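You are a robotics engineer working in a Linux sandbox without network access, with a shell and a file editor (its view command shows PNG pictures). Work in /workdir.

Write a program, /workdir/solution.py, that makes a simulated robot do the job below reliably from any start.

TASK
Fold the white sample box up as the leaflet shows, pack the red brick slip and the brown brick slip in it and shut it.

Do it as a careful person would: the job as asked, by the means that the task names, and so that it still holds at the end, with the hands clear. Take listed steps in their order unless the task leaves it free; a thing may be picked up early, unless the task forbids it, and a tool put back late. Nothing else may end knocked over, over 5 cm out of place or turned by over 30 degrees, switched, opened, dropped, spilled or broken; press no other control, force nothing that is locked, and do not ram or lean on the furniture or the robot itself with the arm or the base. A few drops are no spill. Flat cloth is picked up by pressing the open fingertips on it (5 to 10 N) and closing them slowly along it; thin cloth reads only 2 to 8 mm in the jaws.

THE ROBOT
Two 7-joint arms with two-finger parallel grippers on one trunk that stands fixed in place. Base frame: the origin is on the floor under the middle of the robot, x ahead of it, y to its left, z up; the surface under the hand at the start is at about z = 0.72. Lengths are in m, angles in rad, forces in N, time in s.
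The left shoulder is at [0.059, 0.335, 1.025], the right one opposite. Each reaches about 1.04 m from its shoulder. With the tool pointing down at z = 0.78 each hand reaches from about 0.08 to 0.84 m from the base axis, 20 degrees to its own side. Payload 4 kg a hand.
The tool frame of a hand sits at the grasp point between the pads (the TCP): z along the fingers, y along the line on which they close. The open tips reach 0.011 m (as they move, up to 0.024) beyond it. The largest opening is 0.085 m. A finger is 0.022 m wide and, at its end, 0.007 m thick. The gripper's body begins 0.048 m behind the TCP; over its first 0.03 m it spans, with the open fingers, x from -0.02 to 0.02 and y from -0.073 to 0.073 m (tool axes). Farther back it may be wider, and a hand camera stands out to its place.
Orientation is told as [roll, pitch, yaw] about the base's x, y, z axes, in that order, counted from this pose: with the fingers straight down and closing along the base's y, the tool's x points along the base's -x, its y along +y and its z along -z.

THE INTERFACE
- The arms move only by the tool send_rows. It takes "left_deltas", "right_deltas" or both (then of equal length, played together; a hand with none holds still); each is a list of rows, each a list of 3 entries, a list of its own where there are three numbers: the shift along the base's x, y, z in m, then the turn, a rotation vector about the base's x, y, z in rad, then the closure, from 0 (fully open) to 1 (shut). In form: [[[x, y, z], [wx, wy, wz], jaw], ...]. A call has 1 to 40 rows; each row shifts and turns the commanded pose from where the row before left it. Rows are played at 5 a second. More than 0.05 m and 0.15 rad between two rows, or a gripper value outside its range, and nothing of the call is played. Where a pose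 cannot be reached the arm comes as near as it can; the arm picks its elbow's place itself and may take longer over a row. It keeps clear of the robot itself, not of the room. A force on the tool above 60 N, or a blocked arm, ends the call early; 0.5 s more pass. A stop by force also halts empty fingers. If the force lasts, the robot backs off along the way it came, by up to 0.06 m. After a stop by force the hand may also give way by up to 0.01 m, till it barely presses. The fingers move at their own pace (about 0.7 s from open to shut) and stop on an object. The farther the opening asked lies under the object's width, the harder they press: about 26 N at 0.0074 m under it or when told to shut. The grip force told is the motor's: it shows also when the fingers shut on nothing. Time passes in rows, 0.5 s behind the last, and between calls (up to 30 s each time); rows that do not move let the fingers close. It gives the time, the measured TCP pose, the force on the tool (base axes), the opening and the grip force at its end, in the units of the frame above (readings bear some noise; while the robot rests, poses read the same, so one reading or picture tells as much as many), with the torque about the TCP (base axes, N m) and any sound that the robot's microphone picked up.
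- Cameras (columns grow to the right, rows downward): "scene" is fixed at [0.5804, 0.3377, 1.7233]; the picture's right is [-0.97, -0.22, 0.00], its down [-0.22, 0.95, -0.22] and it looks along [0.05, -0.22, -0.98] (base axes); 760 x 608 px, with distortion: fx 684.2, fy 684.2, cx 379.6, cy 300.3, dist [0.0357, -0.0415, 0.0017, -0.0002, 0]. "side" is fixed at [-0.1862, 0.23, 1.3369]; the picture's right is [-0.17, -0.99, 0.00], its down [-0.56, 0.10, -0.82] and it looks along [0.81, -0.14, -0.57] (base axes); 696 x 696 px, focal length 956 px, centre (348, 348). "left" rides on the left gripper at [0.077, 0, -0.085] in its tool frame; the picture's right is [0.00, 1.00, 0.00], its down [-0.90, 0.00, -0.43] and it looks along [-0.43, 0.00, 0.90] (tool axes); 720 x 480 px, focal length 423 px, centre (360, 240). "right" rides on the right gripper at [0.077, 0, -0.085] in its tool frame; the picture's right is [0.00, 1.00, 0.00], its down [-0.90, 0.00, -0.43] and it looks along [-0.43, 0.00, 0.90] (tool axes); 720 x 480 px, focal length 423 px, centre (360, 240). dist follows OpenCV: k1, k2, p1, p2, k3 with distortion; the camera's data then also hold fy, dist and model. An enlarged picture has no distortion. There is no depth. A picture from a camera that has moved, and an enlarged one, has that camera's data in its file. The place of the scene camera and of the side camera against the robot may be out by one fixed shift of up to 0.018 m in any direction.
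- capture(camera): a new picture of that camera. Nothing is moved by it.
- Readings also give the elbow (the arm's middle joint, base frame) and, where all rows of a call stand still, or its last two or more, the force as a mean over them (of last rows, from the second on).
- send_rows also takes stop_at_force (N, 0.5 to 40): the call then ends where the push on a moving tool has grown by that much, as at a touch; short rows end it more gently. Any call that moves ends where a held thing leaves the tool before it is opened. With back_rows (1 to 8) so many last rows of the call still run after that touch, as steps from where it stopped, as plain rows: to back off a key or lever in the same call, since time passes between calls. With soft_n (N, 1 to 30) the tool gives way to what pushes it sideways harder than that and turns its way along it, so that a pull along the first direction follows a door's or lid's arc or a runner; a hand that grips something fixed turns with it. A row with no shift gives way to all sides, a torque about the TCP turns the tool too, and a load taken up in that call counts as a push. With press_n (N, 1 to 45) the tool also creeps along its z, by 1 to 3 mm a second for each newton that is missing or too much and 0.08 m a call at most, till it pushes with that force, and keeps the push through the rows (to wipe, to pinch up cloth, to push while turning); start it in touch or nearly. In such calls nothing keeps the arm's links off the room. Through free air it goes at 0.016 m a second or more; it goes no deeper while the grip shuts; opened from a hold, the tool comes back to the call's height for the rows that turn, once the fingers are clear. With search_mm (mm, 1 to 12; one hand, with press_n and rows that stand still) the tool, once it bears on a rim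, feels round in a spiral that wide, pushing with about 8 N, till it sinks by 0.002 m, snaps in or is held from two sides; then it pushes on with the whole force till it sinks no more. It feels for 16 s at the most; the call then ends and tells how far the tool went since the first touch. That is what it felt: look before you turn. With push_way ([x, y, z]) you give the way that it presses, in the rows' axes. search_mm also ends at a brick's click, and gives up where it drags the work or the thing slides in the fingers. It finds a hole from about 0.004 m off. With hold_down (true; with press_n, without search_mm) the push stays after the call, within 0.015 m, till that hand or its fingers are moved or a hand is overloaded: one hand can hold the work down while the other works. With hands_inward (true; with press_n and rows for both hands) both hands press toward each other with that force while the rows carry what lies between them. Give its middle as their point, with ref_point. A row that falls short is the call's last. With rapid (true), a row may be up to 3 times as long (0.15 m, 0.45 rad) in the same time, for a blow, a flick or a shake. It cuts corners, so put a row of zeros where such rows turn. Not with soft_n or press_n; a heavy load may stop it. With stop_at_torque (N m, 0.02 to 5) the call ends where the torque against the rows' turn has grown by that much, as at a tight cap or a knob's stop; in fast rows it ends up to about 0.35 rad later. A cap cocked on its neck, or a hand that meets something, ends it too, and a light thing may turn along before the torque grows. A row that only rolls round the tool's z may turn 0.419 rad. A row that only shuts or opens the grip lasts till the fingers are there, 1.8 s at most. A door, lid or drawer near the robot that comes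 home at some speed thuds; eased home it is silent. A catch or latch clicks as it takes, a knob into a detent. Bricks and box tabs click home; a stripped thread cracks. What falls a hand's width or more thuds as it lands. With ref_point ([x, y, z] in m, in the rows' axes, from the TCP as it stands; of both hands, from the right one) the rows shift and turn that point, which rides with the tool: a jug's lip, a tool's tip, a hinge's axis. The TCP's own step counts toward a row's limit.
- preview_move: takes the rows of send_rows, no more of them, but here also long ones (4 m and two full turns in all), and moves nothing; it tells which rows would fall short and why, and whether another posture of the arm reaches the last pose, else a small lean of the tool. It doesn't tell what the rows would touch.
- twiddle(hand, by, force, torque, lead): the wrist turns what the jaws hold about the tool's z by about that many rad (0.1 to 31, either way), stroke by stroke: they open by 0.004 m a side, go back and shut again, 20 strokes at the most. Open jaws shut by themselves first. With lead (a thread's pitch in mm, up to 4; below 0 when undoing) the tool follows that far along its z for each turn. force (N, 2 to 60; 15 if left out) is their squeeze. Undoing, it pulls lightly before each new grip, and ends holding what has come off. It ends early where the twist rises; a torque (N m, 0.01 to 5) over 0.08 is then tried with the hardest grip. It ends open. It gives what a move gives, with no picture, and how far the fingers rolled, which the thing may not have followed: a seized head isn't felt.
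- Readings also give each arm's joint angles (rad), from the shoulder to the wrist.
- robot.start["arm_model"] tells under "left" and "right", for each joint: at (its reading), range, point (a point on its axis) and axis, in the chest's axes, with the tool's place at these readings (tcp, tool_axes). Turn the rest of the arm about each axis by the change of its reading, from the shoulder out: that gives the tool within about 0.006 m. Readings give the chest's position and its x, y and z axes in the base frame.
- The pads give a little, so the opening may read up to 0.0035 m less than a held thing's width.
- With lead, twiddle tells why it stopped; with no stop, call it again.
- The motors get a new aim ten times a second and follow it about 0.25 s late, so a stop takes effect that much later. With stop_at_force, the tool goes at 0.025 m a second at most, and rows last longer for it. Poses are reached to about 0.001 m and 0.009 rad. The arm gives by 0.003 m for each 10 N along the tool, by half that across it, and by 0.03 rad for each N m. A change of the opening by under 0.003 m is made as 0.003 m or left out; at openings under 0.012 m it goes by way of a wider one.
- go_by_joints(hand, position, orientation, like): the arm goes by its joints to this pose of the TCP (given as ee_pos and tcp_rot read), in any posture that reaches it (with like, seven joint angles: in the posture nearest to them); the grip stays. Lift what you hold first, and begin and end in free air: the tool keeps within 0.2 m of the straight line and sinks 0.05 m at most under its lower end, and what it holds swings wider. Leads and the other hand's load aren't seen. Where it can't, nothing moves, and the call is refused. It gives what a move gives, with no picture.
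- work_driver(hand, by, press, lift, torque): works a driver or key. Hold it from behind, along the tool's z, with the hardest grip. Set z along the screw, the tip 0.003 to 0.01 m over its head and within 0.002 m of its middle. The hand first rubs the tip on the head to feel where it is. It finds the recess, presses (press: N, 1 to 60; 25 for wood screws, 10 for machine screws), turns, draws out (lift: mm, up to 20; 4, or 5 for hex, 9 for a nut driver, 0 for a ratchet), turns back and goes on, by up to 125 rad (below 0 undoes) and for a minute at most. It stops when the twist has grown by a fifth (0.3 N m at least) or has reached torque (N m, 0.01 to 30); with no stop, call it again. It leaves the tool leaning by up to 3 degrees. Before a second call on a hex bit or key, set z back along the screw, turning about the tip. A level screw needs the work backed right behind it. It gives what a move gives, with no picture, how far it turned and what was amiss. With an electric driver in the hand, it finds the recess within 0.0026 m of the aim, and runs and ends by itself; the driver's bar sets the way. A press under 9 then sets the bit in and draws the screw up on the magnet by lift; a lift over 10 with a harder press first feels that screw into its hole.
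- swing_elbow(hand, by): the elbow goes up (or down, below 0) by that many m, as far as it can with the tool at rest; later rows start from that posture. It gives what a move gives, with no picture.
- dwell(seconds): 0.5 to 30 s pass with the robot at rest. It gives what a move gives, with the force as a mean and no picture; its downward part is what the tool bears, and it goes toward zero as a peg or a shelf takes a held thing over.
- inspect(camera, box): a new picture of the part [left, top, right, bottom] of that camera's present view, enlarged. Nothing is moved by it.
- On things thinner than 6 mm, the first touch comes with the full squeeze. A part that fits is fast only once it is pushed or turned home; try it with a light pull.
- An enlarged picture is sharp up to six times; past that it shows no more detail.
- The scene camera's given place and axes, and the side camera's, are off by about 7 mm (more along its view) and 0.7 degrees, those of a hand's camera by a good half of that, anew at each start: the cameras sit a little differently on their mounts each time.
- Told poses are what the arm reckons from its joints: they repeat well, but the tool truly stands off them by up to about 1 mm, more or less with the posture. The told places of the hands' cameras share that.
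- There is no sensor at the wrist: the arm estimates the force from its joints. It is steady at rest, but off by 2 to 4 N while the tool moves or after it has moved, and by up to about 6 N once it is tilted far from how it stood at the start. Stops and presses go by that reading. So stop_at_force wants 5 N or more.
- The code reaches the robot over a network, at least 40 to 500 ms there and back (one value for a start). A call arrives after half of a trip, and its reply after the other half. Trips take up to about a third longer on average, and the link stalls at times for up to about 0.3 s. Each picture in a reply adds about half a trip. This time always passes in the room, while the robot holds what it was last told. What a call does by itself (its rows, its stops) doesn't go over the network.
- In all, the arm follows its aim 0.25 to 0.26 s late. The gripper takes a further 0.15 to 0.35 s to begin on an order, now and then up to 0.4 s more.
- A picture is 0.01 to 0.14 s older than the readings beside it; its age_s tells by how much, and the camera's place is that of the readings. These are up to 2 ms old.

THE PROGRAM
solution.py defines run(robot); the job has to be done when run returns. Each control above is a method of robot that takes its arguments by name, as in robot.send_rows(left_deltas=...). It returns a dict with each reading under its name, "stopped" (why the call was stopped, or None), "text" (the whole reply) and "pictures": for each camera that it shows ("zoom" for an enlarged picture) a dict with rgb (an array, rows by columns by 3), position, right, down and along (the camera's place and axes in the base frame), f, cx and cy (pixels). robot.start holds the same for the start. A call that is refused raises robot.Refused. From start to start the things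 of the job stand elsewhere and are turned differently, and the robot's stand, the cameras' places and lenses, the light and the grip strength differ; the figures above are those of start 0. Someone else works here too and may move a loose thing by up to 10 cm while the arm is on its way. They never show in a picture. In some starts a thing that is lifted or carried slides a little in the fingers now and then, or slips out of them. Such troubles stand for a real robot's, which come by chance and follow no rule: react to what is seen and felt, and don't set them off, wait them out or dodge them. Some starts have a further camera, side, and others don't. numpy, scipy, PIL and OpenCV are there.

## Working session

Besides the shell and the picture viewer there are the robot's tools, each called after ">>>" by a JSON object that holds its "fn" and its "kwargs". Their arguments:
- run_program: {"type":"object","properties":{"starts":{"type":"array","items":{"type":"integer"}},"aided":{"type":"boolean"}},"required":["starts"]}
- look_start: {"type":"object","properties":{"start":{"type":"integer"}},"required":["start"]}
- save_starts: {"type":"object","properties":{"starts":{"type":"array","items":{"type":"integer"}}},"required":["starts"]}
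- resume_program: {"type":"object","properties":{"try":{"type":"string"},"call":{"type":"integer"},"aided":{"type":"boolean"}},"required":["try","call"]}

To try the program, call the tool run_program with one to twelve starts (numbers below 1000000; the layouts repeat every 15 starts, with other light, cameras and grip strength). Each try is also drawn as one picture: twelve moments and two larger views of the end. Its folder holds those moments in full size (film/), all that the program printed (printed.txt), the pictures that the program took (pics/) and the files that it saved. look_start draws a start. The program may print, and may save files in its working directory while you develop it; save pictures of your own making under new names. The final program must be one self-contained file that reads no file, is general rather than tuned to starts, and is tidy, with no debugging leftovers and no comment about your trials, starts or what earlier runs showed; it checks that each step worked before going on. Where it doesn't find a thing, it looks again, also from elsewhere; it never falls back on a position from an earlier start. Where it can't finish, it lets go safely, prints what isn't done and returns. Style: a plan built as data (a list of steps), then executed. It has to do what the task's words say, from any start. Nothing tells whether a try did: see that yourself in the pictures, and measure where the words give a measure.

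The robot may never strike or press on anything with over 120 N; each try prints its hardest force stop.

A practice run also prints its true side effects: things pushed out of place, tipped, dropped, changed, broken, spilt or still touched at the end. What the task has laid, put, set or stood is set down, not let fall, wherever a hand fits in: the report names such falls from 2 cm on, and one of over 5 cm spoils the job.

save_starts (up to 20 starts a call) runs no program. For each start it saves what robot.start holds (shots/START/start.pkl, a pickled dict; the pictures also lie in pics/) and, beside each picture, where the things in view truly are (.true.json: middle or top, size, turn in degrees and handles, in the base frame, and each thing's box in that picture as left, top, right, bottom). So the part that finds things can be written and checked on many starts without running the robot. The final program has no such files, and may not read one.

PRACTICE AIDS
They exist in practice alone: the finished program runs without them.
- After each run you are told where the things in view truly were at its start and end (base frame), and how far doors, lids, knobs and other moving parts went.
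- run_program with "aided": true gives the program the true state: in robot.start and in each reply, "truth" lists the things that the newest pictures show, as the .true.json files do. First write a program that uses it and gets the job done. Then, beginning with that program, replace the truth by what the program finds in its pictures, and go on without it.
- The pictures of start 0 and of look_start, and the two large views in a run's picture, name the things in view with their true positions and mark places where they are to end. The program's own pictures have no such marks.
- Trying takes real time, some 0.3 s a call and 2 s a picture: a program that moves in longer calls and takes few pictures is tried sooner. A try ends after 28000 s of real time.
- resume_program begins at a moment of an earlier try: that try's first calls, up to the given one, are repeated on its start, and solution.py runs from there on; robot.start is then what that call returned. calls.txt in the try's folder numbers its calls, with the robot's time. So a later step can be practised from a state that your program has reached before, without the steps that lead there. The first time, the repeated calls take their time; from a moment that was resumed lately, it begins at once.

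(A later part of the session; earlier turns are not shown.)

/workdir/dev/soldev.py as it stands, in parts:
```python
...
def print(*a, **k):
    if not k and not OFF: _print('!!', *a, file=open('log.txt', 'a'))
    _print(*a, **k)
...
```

View /workdir/v/looks.png

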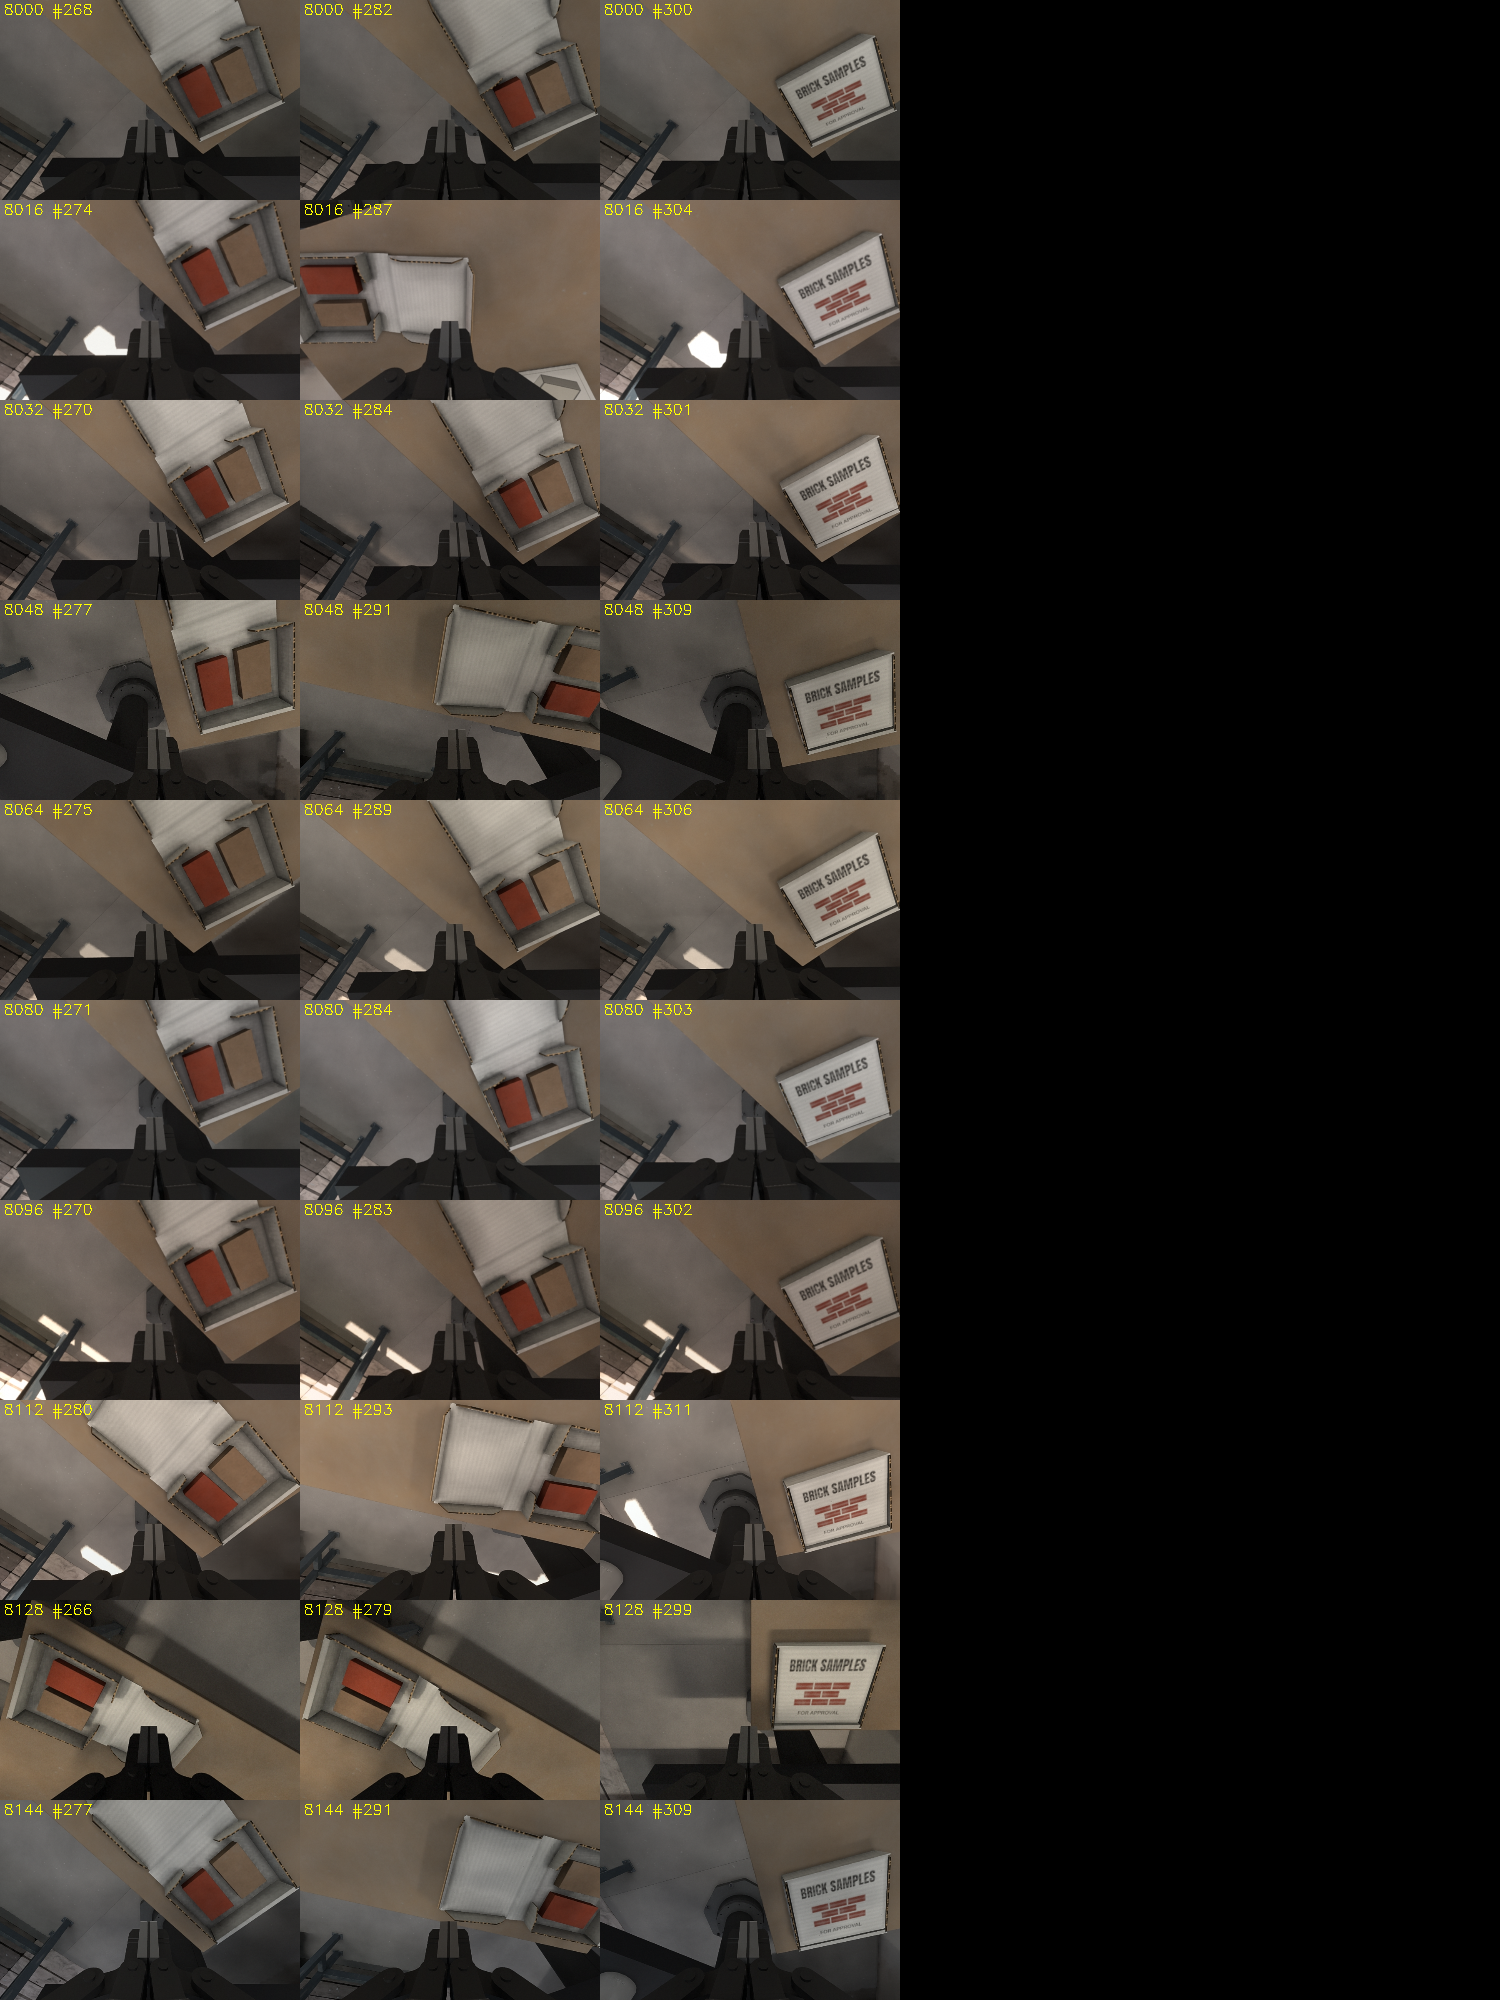

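```bash
cd /workdir && cat > /tmp/seq.py <<'E'
import glob,re
for d in sorted(glob.glob('runs/105_*')):
    calls=[l.split() for l in open(d+'/calls.txt')]
    seq=[];n=0
    for c in calls:
        if c[3]=='send_rows': n+=1
        else:
            if n: seq.append(n)
            n=0
    print(d[-4:], calls[-1][1], len(calls), [s for s in seq if s>2])
E
python3 /tmp/seq.py
```

```text
8000 515.3 262 [4, 8, 8, 6, 6, 6, 6, 11, 15, 4, 3, 4, 8, 8, 8, 4, 3, 4, 3, 7, 10]
8016 626.2 264 [4, 3, 8, 3, 8, 6, 6, 6, 6, 11, 8, 7, 4, 3, 4, 8, 8, 8, 4, 3, 3, 4, 3, 7, 11]
8032 557.1 262 [4, 7, 8, 6, 6, 6, 6, 11, 15, 4, 3, 4, 8, 11, 8, 4, 3, 3, 4, 4, 7, 11]
8048 622.4 271 [4, 3, 8, 8, 6, 6, 6, 6, 11, 15, 4, 3, 4, 3, 4, 8, 8, 8, 4, 4, 3, 4, 3, 7, 10]
8064 587.8 268 [4, 3, 4, 3, 8, 8, 6, 6, 6, 6, 11, 8, 7, 4, 3, 4, 8, 8, 8, 4, 3, 3, 4, 3, 7, 11]
8080 674.6 263 [8, 8, 6, 6, 6, 6, 11, 24, 4, 3, 4, 8, 11, 8, 4, 3, 4, 3, 7, 10]
8096 609.8 264 [4, 3, 11, 8, 6, 6, 6, 6, 11, 15, 4, 4, 8, 11, 8, 4, 3, 3, 4, 4, 7, 10]
8112 565.5 273 [3, 11, 8, 6, 6, 6, 6, 11, 9, 6, 4, 4, 3, 4, 8, 11, 8, 4, 3, 3, 4, 4, 7, 10]
8128 578.5 262 [4, 3, 8, 8, 6, 6, 6, 6, 11, 15, 4, 3, 4, 8, 8, 8, 4, 3, 4, 4, 7, 10]
8144 542.0 271 [4, 3, 3, 8, 8, 6, 6, 6, 6, 11, 8, 6, 4, 3, 4, 8, 8, 8, 4, 3, 3, 4, 4, 7, 10]
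```

```bash
cd /workdir && grep -n "def roll_front" -A85 solution.py; awk '$2>200 && $2<360' runs/105_start8080/calls.txt | head -80; cat dev/reps.py
```

```text
1428:    def roll_front(self):
1429-        """Scoops the front up with open jaws, rolls it over the ears, squeezes it, and presses its tabs home."""
1430-        self.make_room([(0, -140)])
1431-        box, arms = self.box, self.arms
1432-        # the outer finger's end (y, z), the lean to the front, the gap, the push (inward, up)
1433-        scoop = [(-142, 50, 18, 58, 0, 0), (-128, 8, 18, 58, 0, 0), (-115, 8, 18, 58, 3, 3), (-108, 20, 20, 58, 4, 5),
1434-                 (-98, 29, 25, 58, 6, 4), (-89, 34, 32, 58, 7, 2), (-82, 36, 38, 58, 7, 0)]
1435-        narrow = [(-81, 36, 38, 50, 7, 0), (-80, 36, 38, 42, 6, -1), (-79, 36, 38, 33, 6, -3)]
1436-        roll = [(-78, 29, 30, 30, 3, -10), (-77, 24, 20, 28, 0, -12), (-76.5, 19, 9, 28, 0, -10),
1437-                (-75.5, 16, 0, 26, 0, -6)]
1438-        squeeze = [(-75.5, 18, 0, 18, 0, 0), (-70, 18, 0, 0, 0, 0)]
1439-
1440-        def poses(stances, y, z, lean, gap, *_):
1441-            middle = box.way(0, y + gap / 2 * np.cos(np.radians(lean)), z + gap / 2 * np.sin(np.radians(lean)))
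1442-            return stances + np.r_[box.origin + middle, box.way(0, -lean)[:2], 0, gap]
1443-
1444-        options = np.vstack([stances([box.way(side * x, 0) for x in range(-6, 25, 6)], (box.yaw, box.yaw + 180))
1445-                             + np.r_[box.way(side * 30, 0), 0, 0, 0, 0] for side in (-1, 1)])
1446-        work = np.stack([poses(options, *stage) for stage in (squeeze[-1], roll[2], scoop[0], scoop[-1])], 1)
1447-        spots = [[box.at(x * 60, -70.5, z) for z in (43.5, 65)] + [box.at(x * 130, -30, 130)] * 2 for x in (-1, 1)]
1448-        hand, way, (press, *_) = self.share(work, spots, [], holds=self.wall_presses())
1449-        spots = [box.at(x, y, CARD) for x in (-15, 0, 15) for y in (25, 45)]
1450-        flat_front = box.folded({"front wall": 0, "wall top": 0, "inner wall": 0})
1451-        _, _, (hold,) = self.share(way[None], spots, [flat_front], hands=[hand])
1452-        holder, stance = other(hand), way[0] - poses(np.zeros(7), *squeeze[-1])
1453-
1454-        def strokes(stages):
1455-            return [self.pushing(hand, poses(stance, *stage), box.way(0, *stage[4:])) for stage in stages]
1456-
1457-        self.take_hold(hand, strokes(scoop)[0], hold, -38 * UP)
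1458-        arms.move({hand: strokes(scoop[1:])}, step=8)
1459-        self.follow(holder)
1460-        narrowed = [arms.aim[hand]] + strokes(narrow)
1461-        way = [pose for now, then in zip(narrowed, narrowed[1:]) for pose in (jaws_only(now, then[6]), then)]
1462-        arms.move({hand: way}, step=3)
1463-        arms.move({hand: [pose for pose in strokes(roll) for _ in range(2)]}, step=3)
1464-        if arms.pose(hand)[2] > TABLE + 33 or arms.width(hand) > 39:
1465-            raise Failed("the inner wall has not come down behind the ears")
1466-        self.follow(holder)
1467-        arms.move({hand: [pose for pose in strokes(squeeze) for _ in range(4)]}, step=3)
1468-        self.release(holder)
1469-        grip = arms.aim[hand]
1470-        press = shifted(press, box.way(0, box.local(arms.pose(hand)[:3])[1] - arms.width(hand) / 2 + 75.5))
1471-        self.travel({holder: shifted(press, 10 * UP)}, TABLE + 70)
1472-        arms.clicks = 0
1473-        arms.move({holder: [press] + [self.pushing(holder, press, box.way(0, 7, -44))] * 2}, step=5)
1474-        for _ in range(4):
1475-            arms.move({hand: [self.pushing(hand, shifted(grip, UP * (lowest(grip) - 10)), -22 * UP)] * 2}, step=4)
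1476-            arms.move({hand: [arms.pose(hand)] + [gapped(arms.pose(hand), 17)] * 5}, step=8)
1477-            if arms.clicks >= 2:
1478-                break
1479-            arms.move({hand: [gapped(grip, 17)] + [grip] * 5}, step=8)
1480-        grip = arms.pose(hand)
1481-        opened = gapped(grip, 26 if arms.clicks else 70)
1482-        # Where the hand can lean inward, it centres the wall in its jaws and then presses the wall's inner edge level.
1483-        top = gapped(grip, 0) + np.r_[box.way(0, 0.5), box.way(0, 9)[:2], 0, 0]
1484-        top[2] = TABLE + WALL_EDGE[1] + lowest(top) - 1
1485-        levelling = arms.clicks and posture(hand, top)[1] > 1
1486-        arms.move({holder: [shifted(press, 15 * UP)] + [shifted(press, 45 * UP)] * 6,
1487-                   hand: [grip] * 2 + [gapped(grip, 0) if levelling else opened] * 5}, step=15)
1488-        arms.move({hand: [opened] * 5 + [shifted(opened, 45 * UP)]}, step=15)
1489-        if not arms.clicks:
1490-            raise Failed("the tabs did not click home")
1491-        box.angles.update({"left side": 88, "right side": 88, "left front ear": 90, "right front ear": 90,
1492-                           "front wall": 89, "wall top": 80, "inner wall": 99})
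1493-        if levelling:
1494-            above = shifted(top, 22 * UP)
1495-            arms.move({hand: [above] * 4 + [top] + [self.pushing(hand, top, -36 * UP)] * 3 + [top, above]}, step=8)
1496-
1497-    # -- moving things
1498-
1499-    def slide(self, point, shift, force):
1500-        """Presses a finger on a thing and draws it along the table."""
1501-        presses = stances([(0, 0), (-15, 0), (-28, 0)], range(0, 360, 30))
1502-        presses[:, :3] = [point + lowest(press) * UP for press in presses]
1503-        hand, (press, end) = self.choose(np.stack([presses, presses + np.r_[shift, 0, 0, 0, 0]], 1), [self.box])
1504-        self.approach({hand: shifted(press, HOVER * UP)}, [press, end])
1505-        push = self.pushing(hand, end, force * (0.3 * unit(shift) - UP))
1506-        way = [press, self.pushing(hand, press, -force * UP), push, push, end, shifted(end, HOVER * UP)]
1507-        self.arms.move({hand: way}, step=6)
1508-
1509-    def around(self, colour):
1510-        """Points of all that stands up beside a slip."""
1511-        return np.vstack([self.box.standing()] + [slip.edges() for name, slip in self.slips.items() if name != colour])
1512-
1513-    def ways_to_carry(self, slip, goal, around):
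76 200.3 s send_rows
77 202.2 s swing_elbow
78 202.6 s capture
79 203.3 s capture
80 205.8 s send_rows
81 208.2 s send_rows
82 214.7 s send_rows
83 220.6 s send_rows
84 222.1 s send_rows
85 225.7 s send_rows
86 226.1 s capture
87 226.8 s capture
88 233.5 s send_rows
89 233.9 s capture
90 234.5 s capture
91 236.4 s send_rows
92 238.6 s send_rows
93 240.7 s send_rows
94 242.6 s send_rows
95 245.1 s send_rows
96 252.8 s send_rows
97 256.3 s send_rows
98 258.8 s send_rows
99 261.2 s send_rows
100 262.7 s send_rows
101 266.0 s send_rows
102 266.4 s capture
103 267.1 s capture
104 275.4 s send_rows
105 275.8 s capture
106 276.5 s capture
107 278.2 s send_rows
108 280.3 s send_rows
109 284.6 s send_rows
110 288.7 s send_rows
111 293.0 s send_rows
112 296.2 s send_rows
113 297.7 s send_rows
114 302.6 s send_rows
115 305.1 s send_rows
116 307.4 s send_rows
117 310.0 s send_rows
118 312.1 s send_rows
119 315.0 s send_rows
120 318.0 s send_rows
121 321.0 s send_rows
122 323.2 s send_rows
123 325.9 s send_rows
124 329.2 s send_rows
125 331.5 s send_rows
126 334.4 s send_rows
127 338.1 s send_rows
128 341.2 s send_rows
129 346.3 s send_rows
130 349.7 s send_rows
131 351.5 s swing_elbow
132 352.0 s capture
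133 352.6 s capture
import glob,json,sys,numpy as np
names='LS RS RBE RFE LFE LBE FRONT ROLL RW LW FLAP BACK LID'.split()
for pat in sys.argv[1:]:
  for d in sorted(glob.glob('runs/'+pat+'_*')):
    P=[]
    for f in sorted(glob.glob(d+'/pics/*.json')):
        b=f.split('/')[-1]; n=int(b[:3]); cam=b[4:-5]
        if n==0 or cam not in('left','right'): continue
        j=json.load(open(f)); r,dn,al=(np.array(j[k]) for k in('right','down','along'))
        x=-0.9*dn-0.43*al; z=-0.43*dn+0.9*al
        P.append((n,cam,1000*(np.array(j['position'])-0.077*x+0.085*z)))
    A=[(p[2],q[2]) for p,q in zip(P,P[1:]) if q[0]==p[0]+1 and p[1]!=q[1] and max(p[2][2],q[2][2])<900 and min(p[2][2],q[2][2])>815][0:]
    k=0; rep=[]
    for a,b in zip(A,A[1:]):
        if np.linalg.norm(a[0]-b[0])<22 and np.linalg.norm(a[1]-b[1])<60: rep.append(names[min(k,12)])
        else: k+=1
    print(d[5:],len(A),k+1,rep)
```

```bash
cd /workdir && grep -n "click" solution.py; ls runs/105_start8080/pics | sed -n 1,400p | tr '\n' ' '; echo; cat dev/b.sh dev/f.sh; ls /workdir /workdir/runs | head -40
```

```text
130:        self.aim, self.clicks = {}, 0
196:            self.clicks += self.reply["text"].count("click")
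1472:        arms.clicks = 0
1477:            if arms.clicks >= 2:
1481:        opened = gapped(grip, 26 if arms.clicks else 70)
1485:        levelling = arms.clicks and posture(hand, top)[1] > 1
1489:        if not arms.clicks:
1490:            raise Failed("the tabs did not click home")
1892:    return job.box.angles["front wall"] >= 80 and job.arms.clicks > 0
000_left.json 000_left.png 000_right.json 000_right.png 000_scene.json 000_scene.png 000_side.json 000_side.png 005_scene.json 005_scene.png 009_left.json 009_left.png 010_right.json 010_right.png 013_left.json 013_left.png 014_right.json 014_right.png 016_left.json 016_left.png 017_right.json 017_right.png 021_left.json 021_left.png 022_right.json 022_right.png 035_left.json 035_left.png 037_right.json 037_right.png 041_right.json 041_right.png 042_left.json 042_left.png 055_left.json 055_left.png 056_right.json 056_right.png 059_right.json 059_right.png 060_left.json 060_left.png 069_left.json 069_left.png 070_right.json 070_right.png 073_right.json 073_right.png 074_left.json 074_left.png 083_left.json 083_left.png 084_right.json 084_right.png 087_left.json 087_left.png 088_right.json 088_right.png 097_left.json 097_left.png 098_right.json 098_right.png 101_left.json 101_left.png 102_right.json 102_right.png 111_left.json 111_left.png 112_right.json 112_right.png 115_right.json 115_right.png 116_left.json 116_left.png 129_left.json 129_left.png 131_right.json 131_right.png 133_right.json 133_right.png 134_left.json 134_left.png 164_left.json 164_left.png 165_right.json 165_right.png 169_right.json 169_right.png 174_right.json 174_right.png 175_scene.json 175_scene.png 180_right.json 180_right.png 186_left.json 186_left.png 187_right.json 187_right.png 189_right.json 189_right.png 190_left.json 190_left.png 200_left.json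 200_left.png 201_right.json 201_right.png 203_left.json 203_left.png 204_right.json 204_right.png 217_left.json 217_left.png 218_right.json 218_right.png 222_left.json 222_left.png 223_right.json 223_right.png 232_left.json 232_left.png 233_right.json 233_right.png 236_right.json 236_right.png 241_right.json 241_right.png 242_scene.json 242_scene.png 247_left.json 247_left.png 248_right.json 248_right.png 250_right.json 250_right.png 255_left.json 255_left.png 256_right.json 256_right.png 258_right.json 258_right.png 263_right.json 263_right.png 264_scene.json 264_scene.png 268_left.json 268_left.png 269_right.json 269_right.png 271_left.json 271_left.png 272_right.json 272_right.png 274_left.json 274_left.png 275_right.json 275_right.png 284_left.json 284_left.png 285_right.json 285_right.png 288_left.json 288_left.png 289_right.json 289_right.png 303_left.json 303_left.png 304_right.json 304_right.png 
#!/bin/sh
cd /workdir; cat dev/core.py dev/model.py dev/plan.py dev/see.py dev/eyes.py dev/job.py dev/steps.py dev/dbg.py dev/truth.py dev/$1.py > solution.py; python3 -c "import ast;ast.parse(open('solution.py').read())"; date
#!/bin/sh
cd /workdir; cat dev/head.py dev/core.py dev/model.py dev/plan.py dev/see.py dev/eyes.py dev/job.py dev/steps.py > solution.py; python3 -c "import solution"; wc solution.py; date
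/workdir:
dev
pics
runs
shots
solution.py
start0
v

/workdir/runs:
002_start0
003_start0
004_start0
005_start0
006_start0
007_start0
008_start0
009_start0
010_start0
011_start0
012_start0
013_start0
014_start0
015_start0
016_start0
017_start0
018_start0
019_start0
020_start0
021_start0
022_start0
023_start0
024_start0
025_start0
026_start0
027_start0
028_start0
029_start0
030_start0
```

View /workdir/runs/105_start8080/film.png

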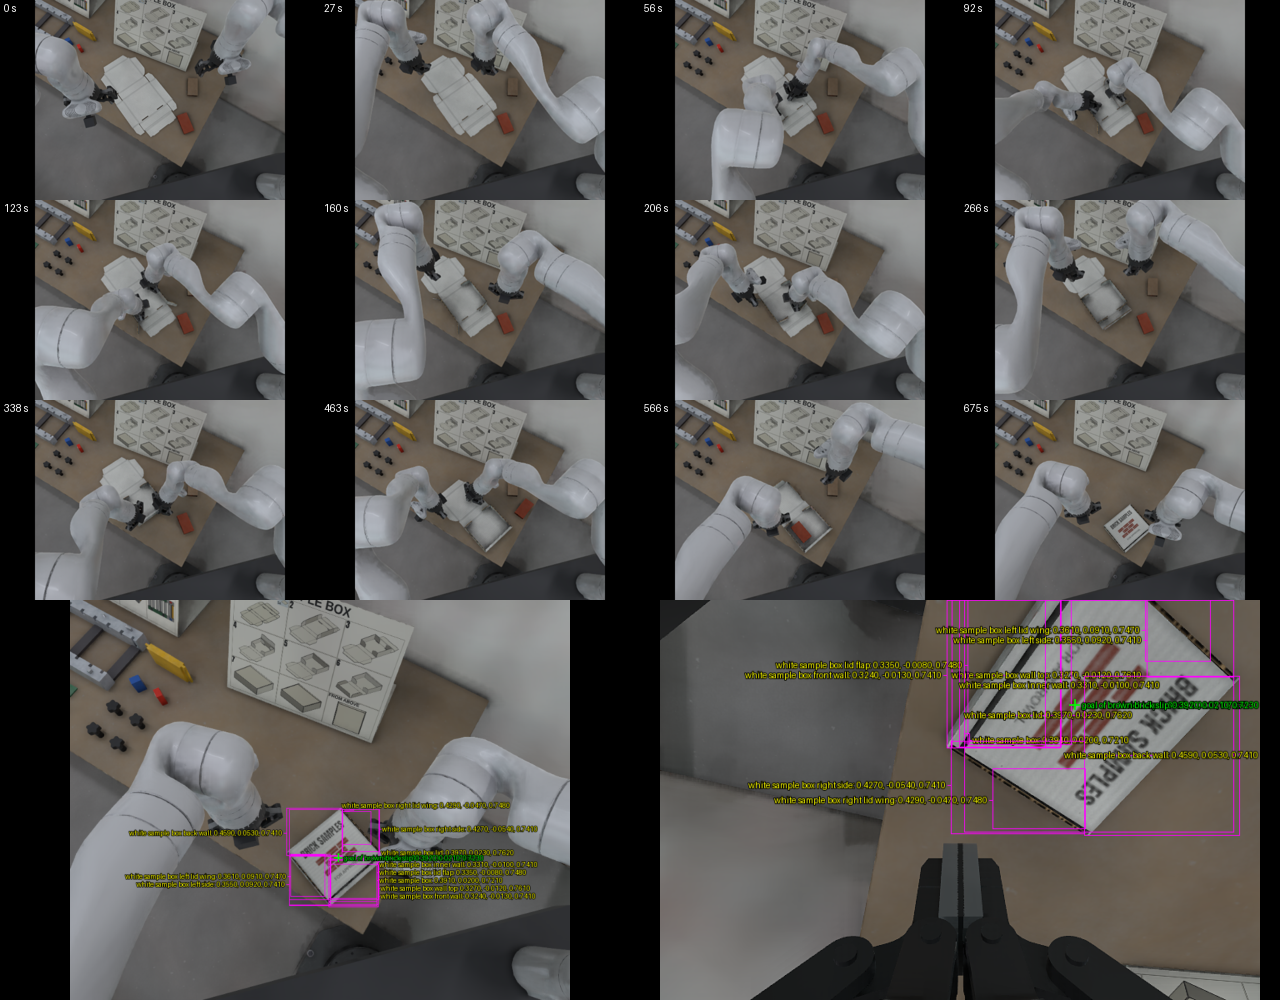

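```bash
cd /workdir && cat > /tmp/seq2.py <<'E'
import glob
for d in sorted(glob.glob('runs/105_*')):
    calls=[l.split() for l in open(d+'/calls.txt')]
    runs=[];cur=[]
    for p,c in zip(calls,calls[1:]):
        if c[3]=='send_rows': cur.append((int(c[0]),round(float(c[1])-float(p[1]),1)))
        else:
            if len(cur)>2: runs.append(cur)
            cur=[]
    L=[len(r) for r in runs]
    i=[k for k in range(4,len(L)) if L[k-4:k]==[6,6,6,6] and L[k]==11][0]
    r=runs[i+1]+(runs[i+2] if L[i+1]<12 else [])
    print(d[-4:], r[0][0], [x[1] for x in r])
E
python3 /tmp/seq2.py; sed -n 180,205p solution.py
```

```text
8000 120 [2.2, 1.7, 4.0, 4.3, 3.9, 2.9, 1.7, 2.0, 2.0, 2.1, 2.6, 3.4, 2.7, 4.8, 2.1]
8016 123 [1.8, 2.0, 3.9, 4.8, 4.2, 3.8, 2.1, 4.1, 2.8, 2.4, 2.8, 3.7, 3.0, 5.1, 4.0]
8032 118 [1.6, 1.9, 4.1, 4.7, 2.9, 3.9, 3.0, 1.3, 3.4, 2.6, 2.3, 2.7, 3.1, 2.3, 3.6]
8048 120 [1.7, 2.0, 4.2, 4.6, 4.2, 3.0, 2.1, 2.5, 2.5, 2.4, 3.0, 3.5, 3.0, 5.1, 2.4]
8064 125 [2.5, 2.1, 4.0, 4.4, 4.1, 3.7, 1.3, 3.0, 2.5, 2.3, 2.6, 3.5, 2.8, 4.9, 4.3]
8080 107 [1.7, 2.1, 4.3, 4.1, 4.3, 3.2, 1.5, 4.9, 2.5, 2.3, 2.6, 2.1, 2.9, 3.0, 3.0, 2.2, 2.7, 3.3, 2.3, 2.9, 3.7, 3.1, 5.1, 3.4]
8096 119 [2.3, 2.8, 4.0, 4.0, 4.6, 3.0, 1.4, 3.2, 2.4, 2.4, 2.6, 3.6, 2.8, 5.0, 2.4]
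8112 115 [1.5, 1.9, 3.8, 4.1, 2.9, 3.9, 3.4, 1.2, 3.6, 2.5, 2.2, 2.7, 3.0, 2.3, 4.0]
8128 118 [1.6, 2.6, 4.1, 4.0, 4.0, 3.4, 1.2, 2.1, 2.5, 2.1, 2.5, 3.4, 2.7, 4.9, 2.3]
8144 127 [1.2, 1.8, 4.1, 4.4, 4.5, 3.0, 1.3, 3.4, 2.4, 2.2, 2.8, 3.0, 2.1, 3.8]
        shifts = np.diff(tcp_of(poses), axis=0) / 1000
        turns = Rotation.from_matrix(axes[1:] @ axes[:-1].transpose(0, 2, 1)).as_rotvec()
        jaws = np.clip(1 - poses[1:, 6] / OPEN, 0, 1)
        return [[s.tolist(), t.tolist(), float(j)] for s, t, j in zip(shifts, turns, jaws)]

    def move(self, ways, step=40.0, insist=3, **options):
        """Plays the ways of one hand or both, to their ends or to a touch that was asked for.

        insist: how often to go on where card has only slipped along between the jaws.
        """
        poses = self.samples(self.aim, ways, step)
        count = max(len(p) for p in poses.values())
        for first in range(0, count - 1, 40):
            part = {hand: p[first:first + 41] for hand, p in poses.items()}
            self.reply = self.robot.send_rows(**{h + "_deltas": self.rows(p) for h, p in part.items()}, **options)
            self.aim.update({hand: p[-1] for hand, p in part.items()})
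            self.clicks += self.reply["text"].count("click")
            stop = self.reply["stopped"] or ""
            if stop or "as far as the arm can" in self.reply["text"]:
                aim, row = dict(self.aim), re.search(r"row (\d+)", stop)
                self.settle(*(HANDS if stop else ways))
                if "stop_at_force" in options:
                    return
                if not insist or "left the tool" not in stop:
                    raise Failed(stop or "a hand could not get there")
                done = min(first + int(row.group(1)) if row else first + 40, count - 1)
```

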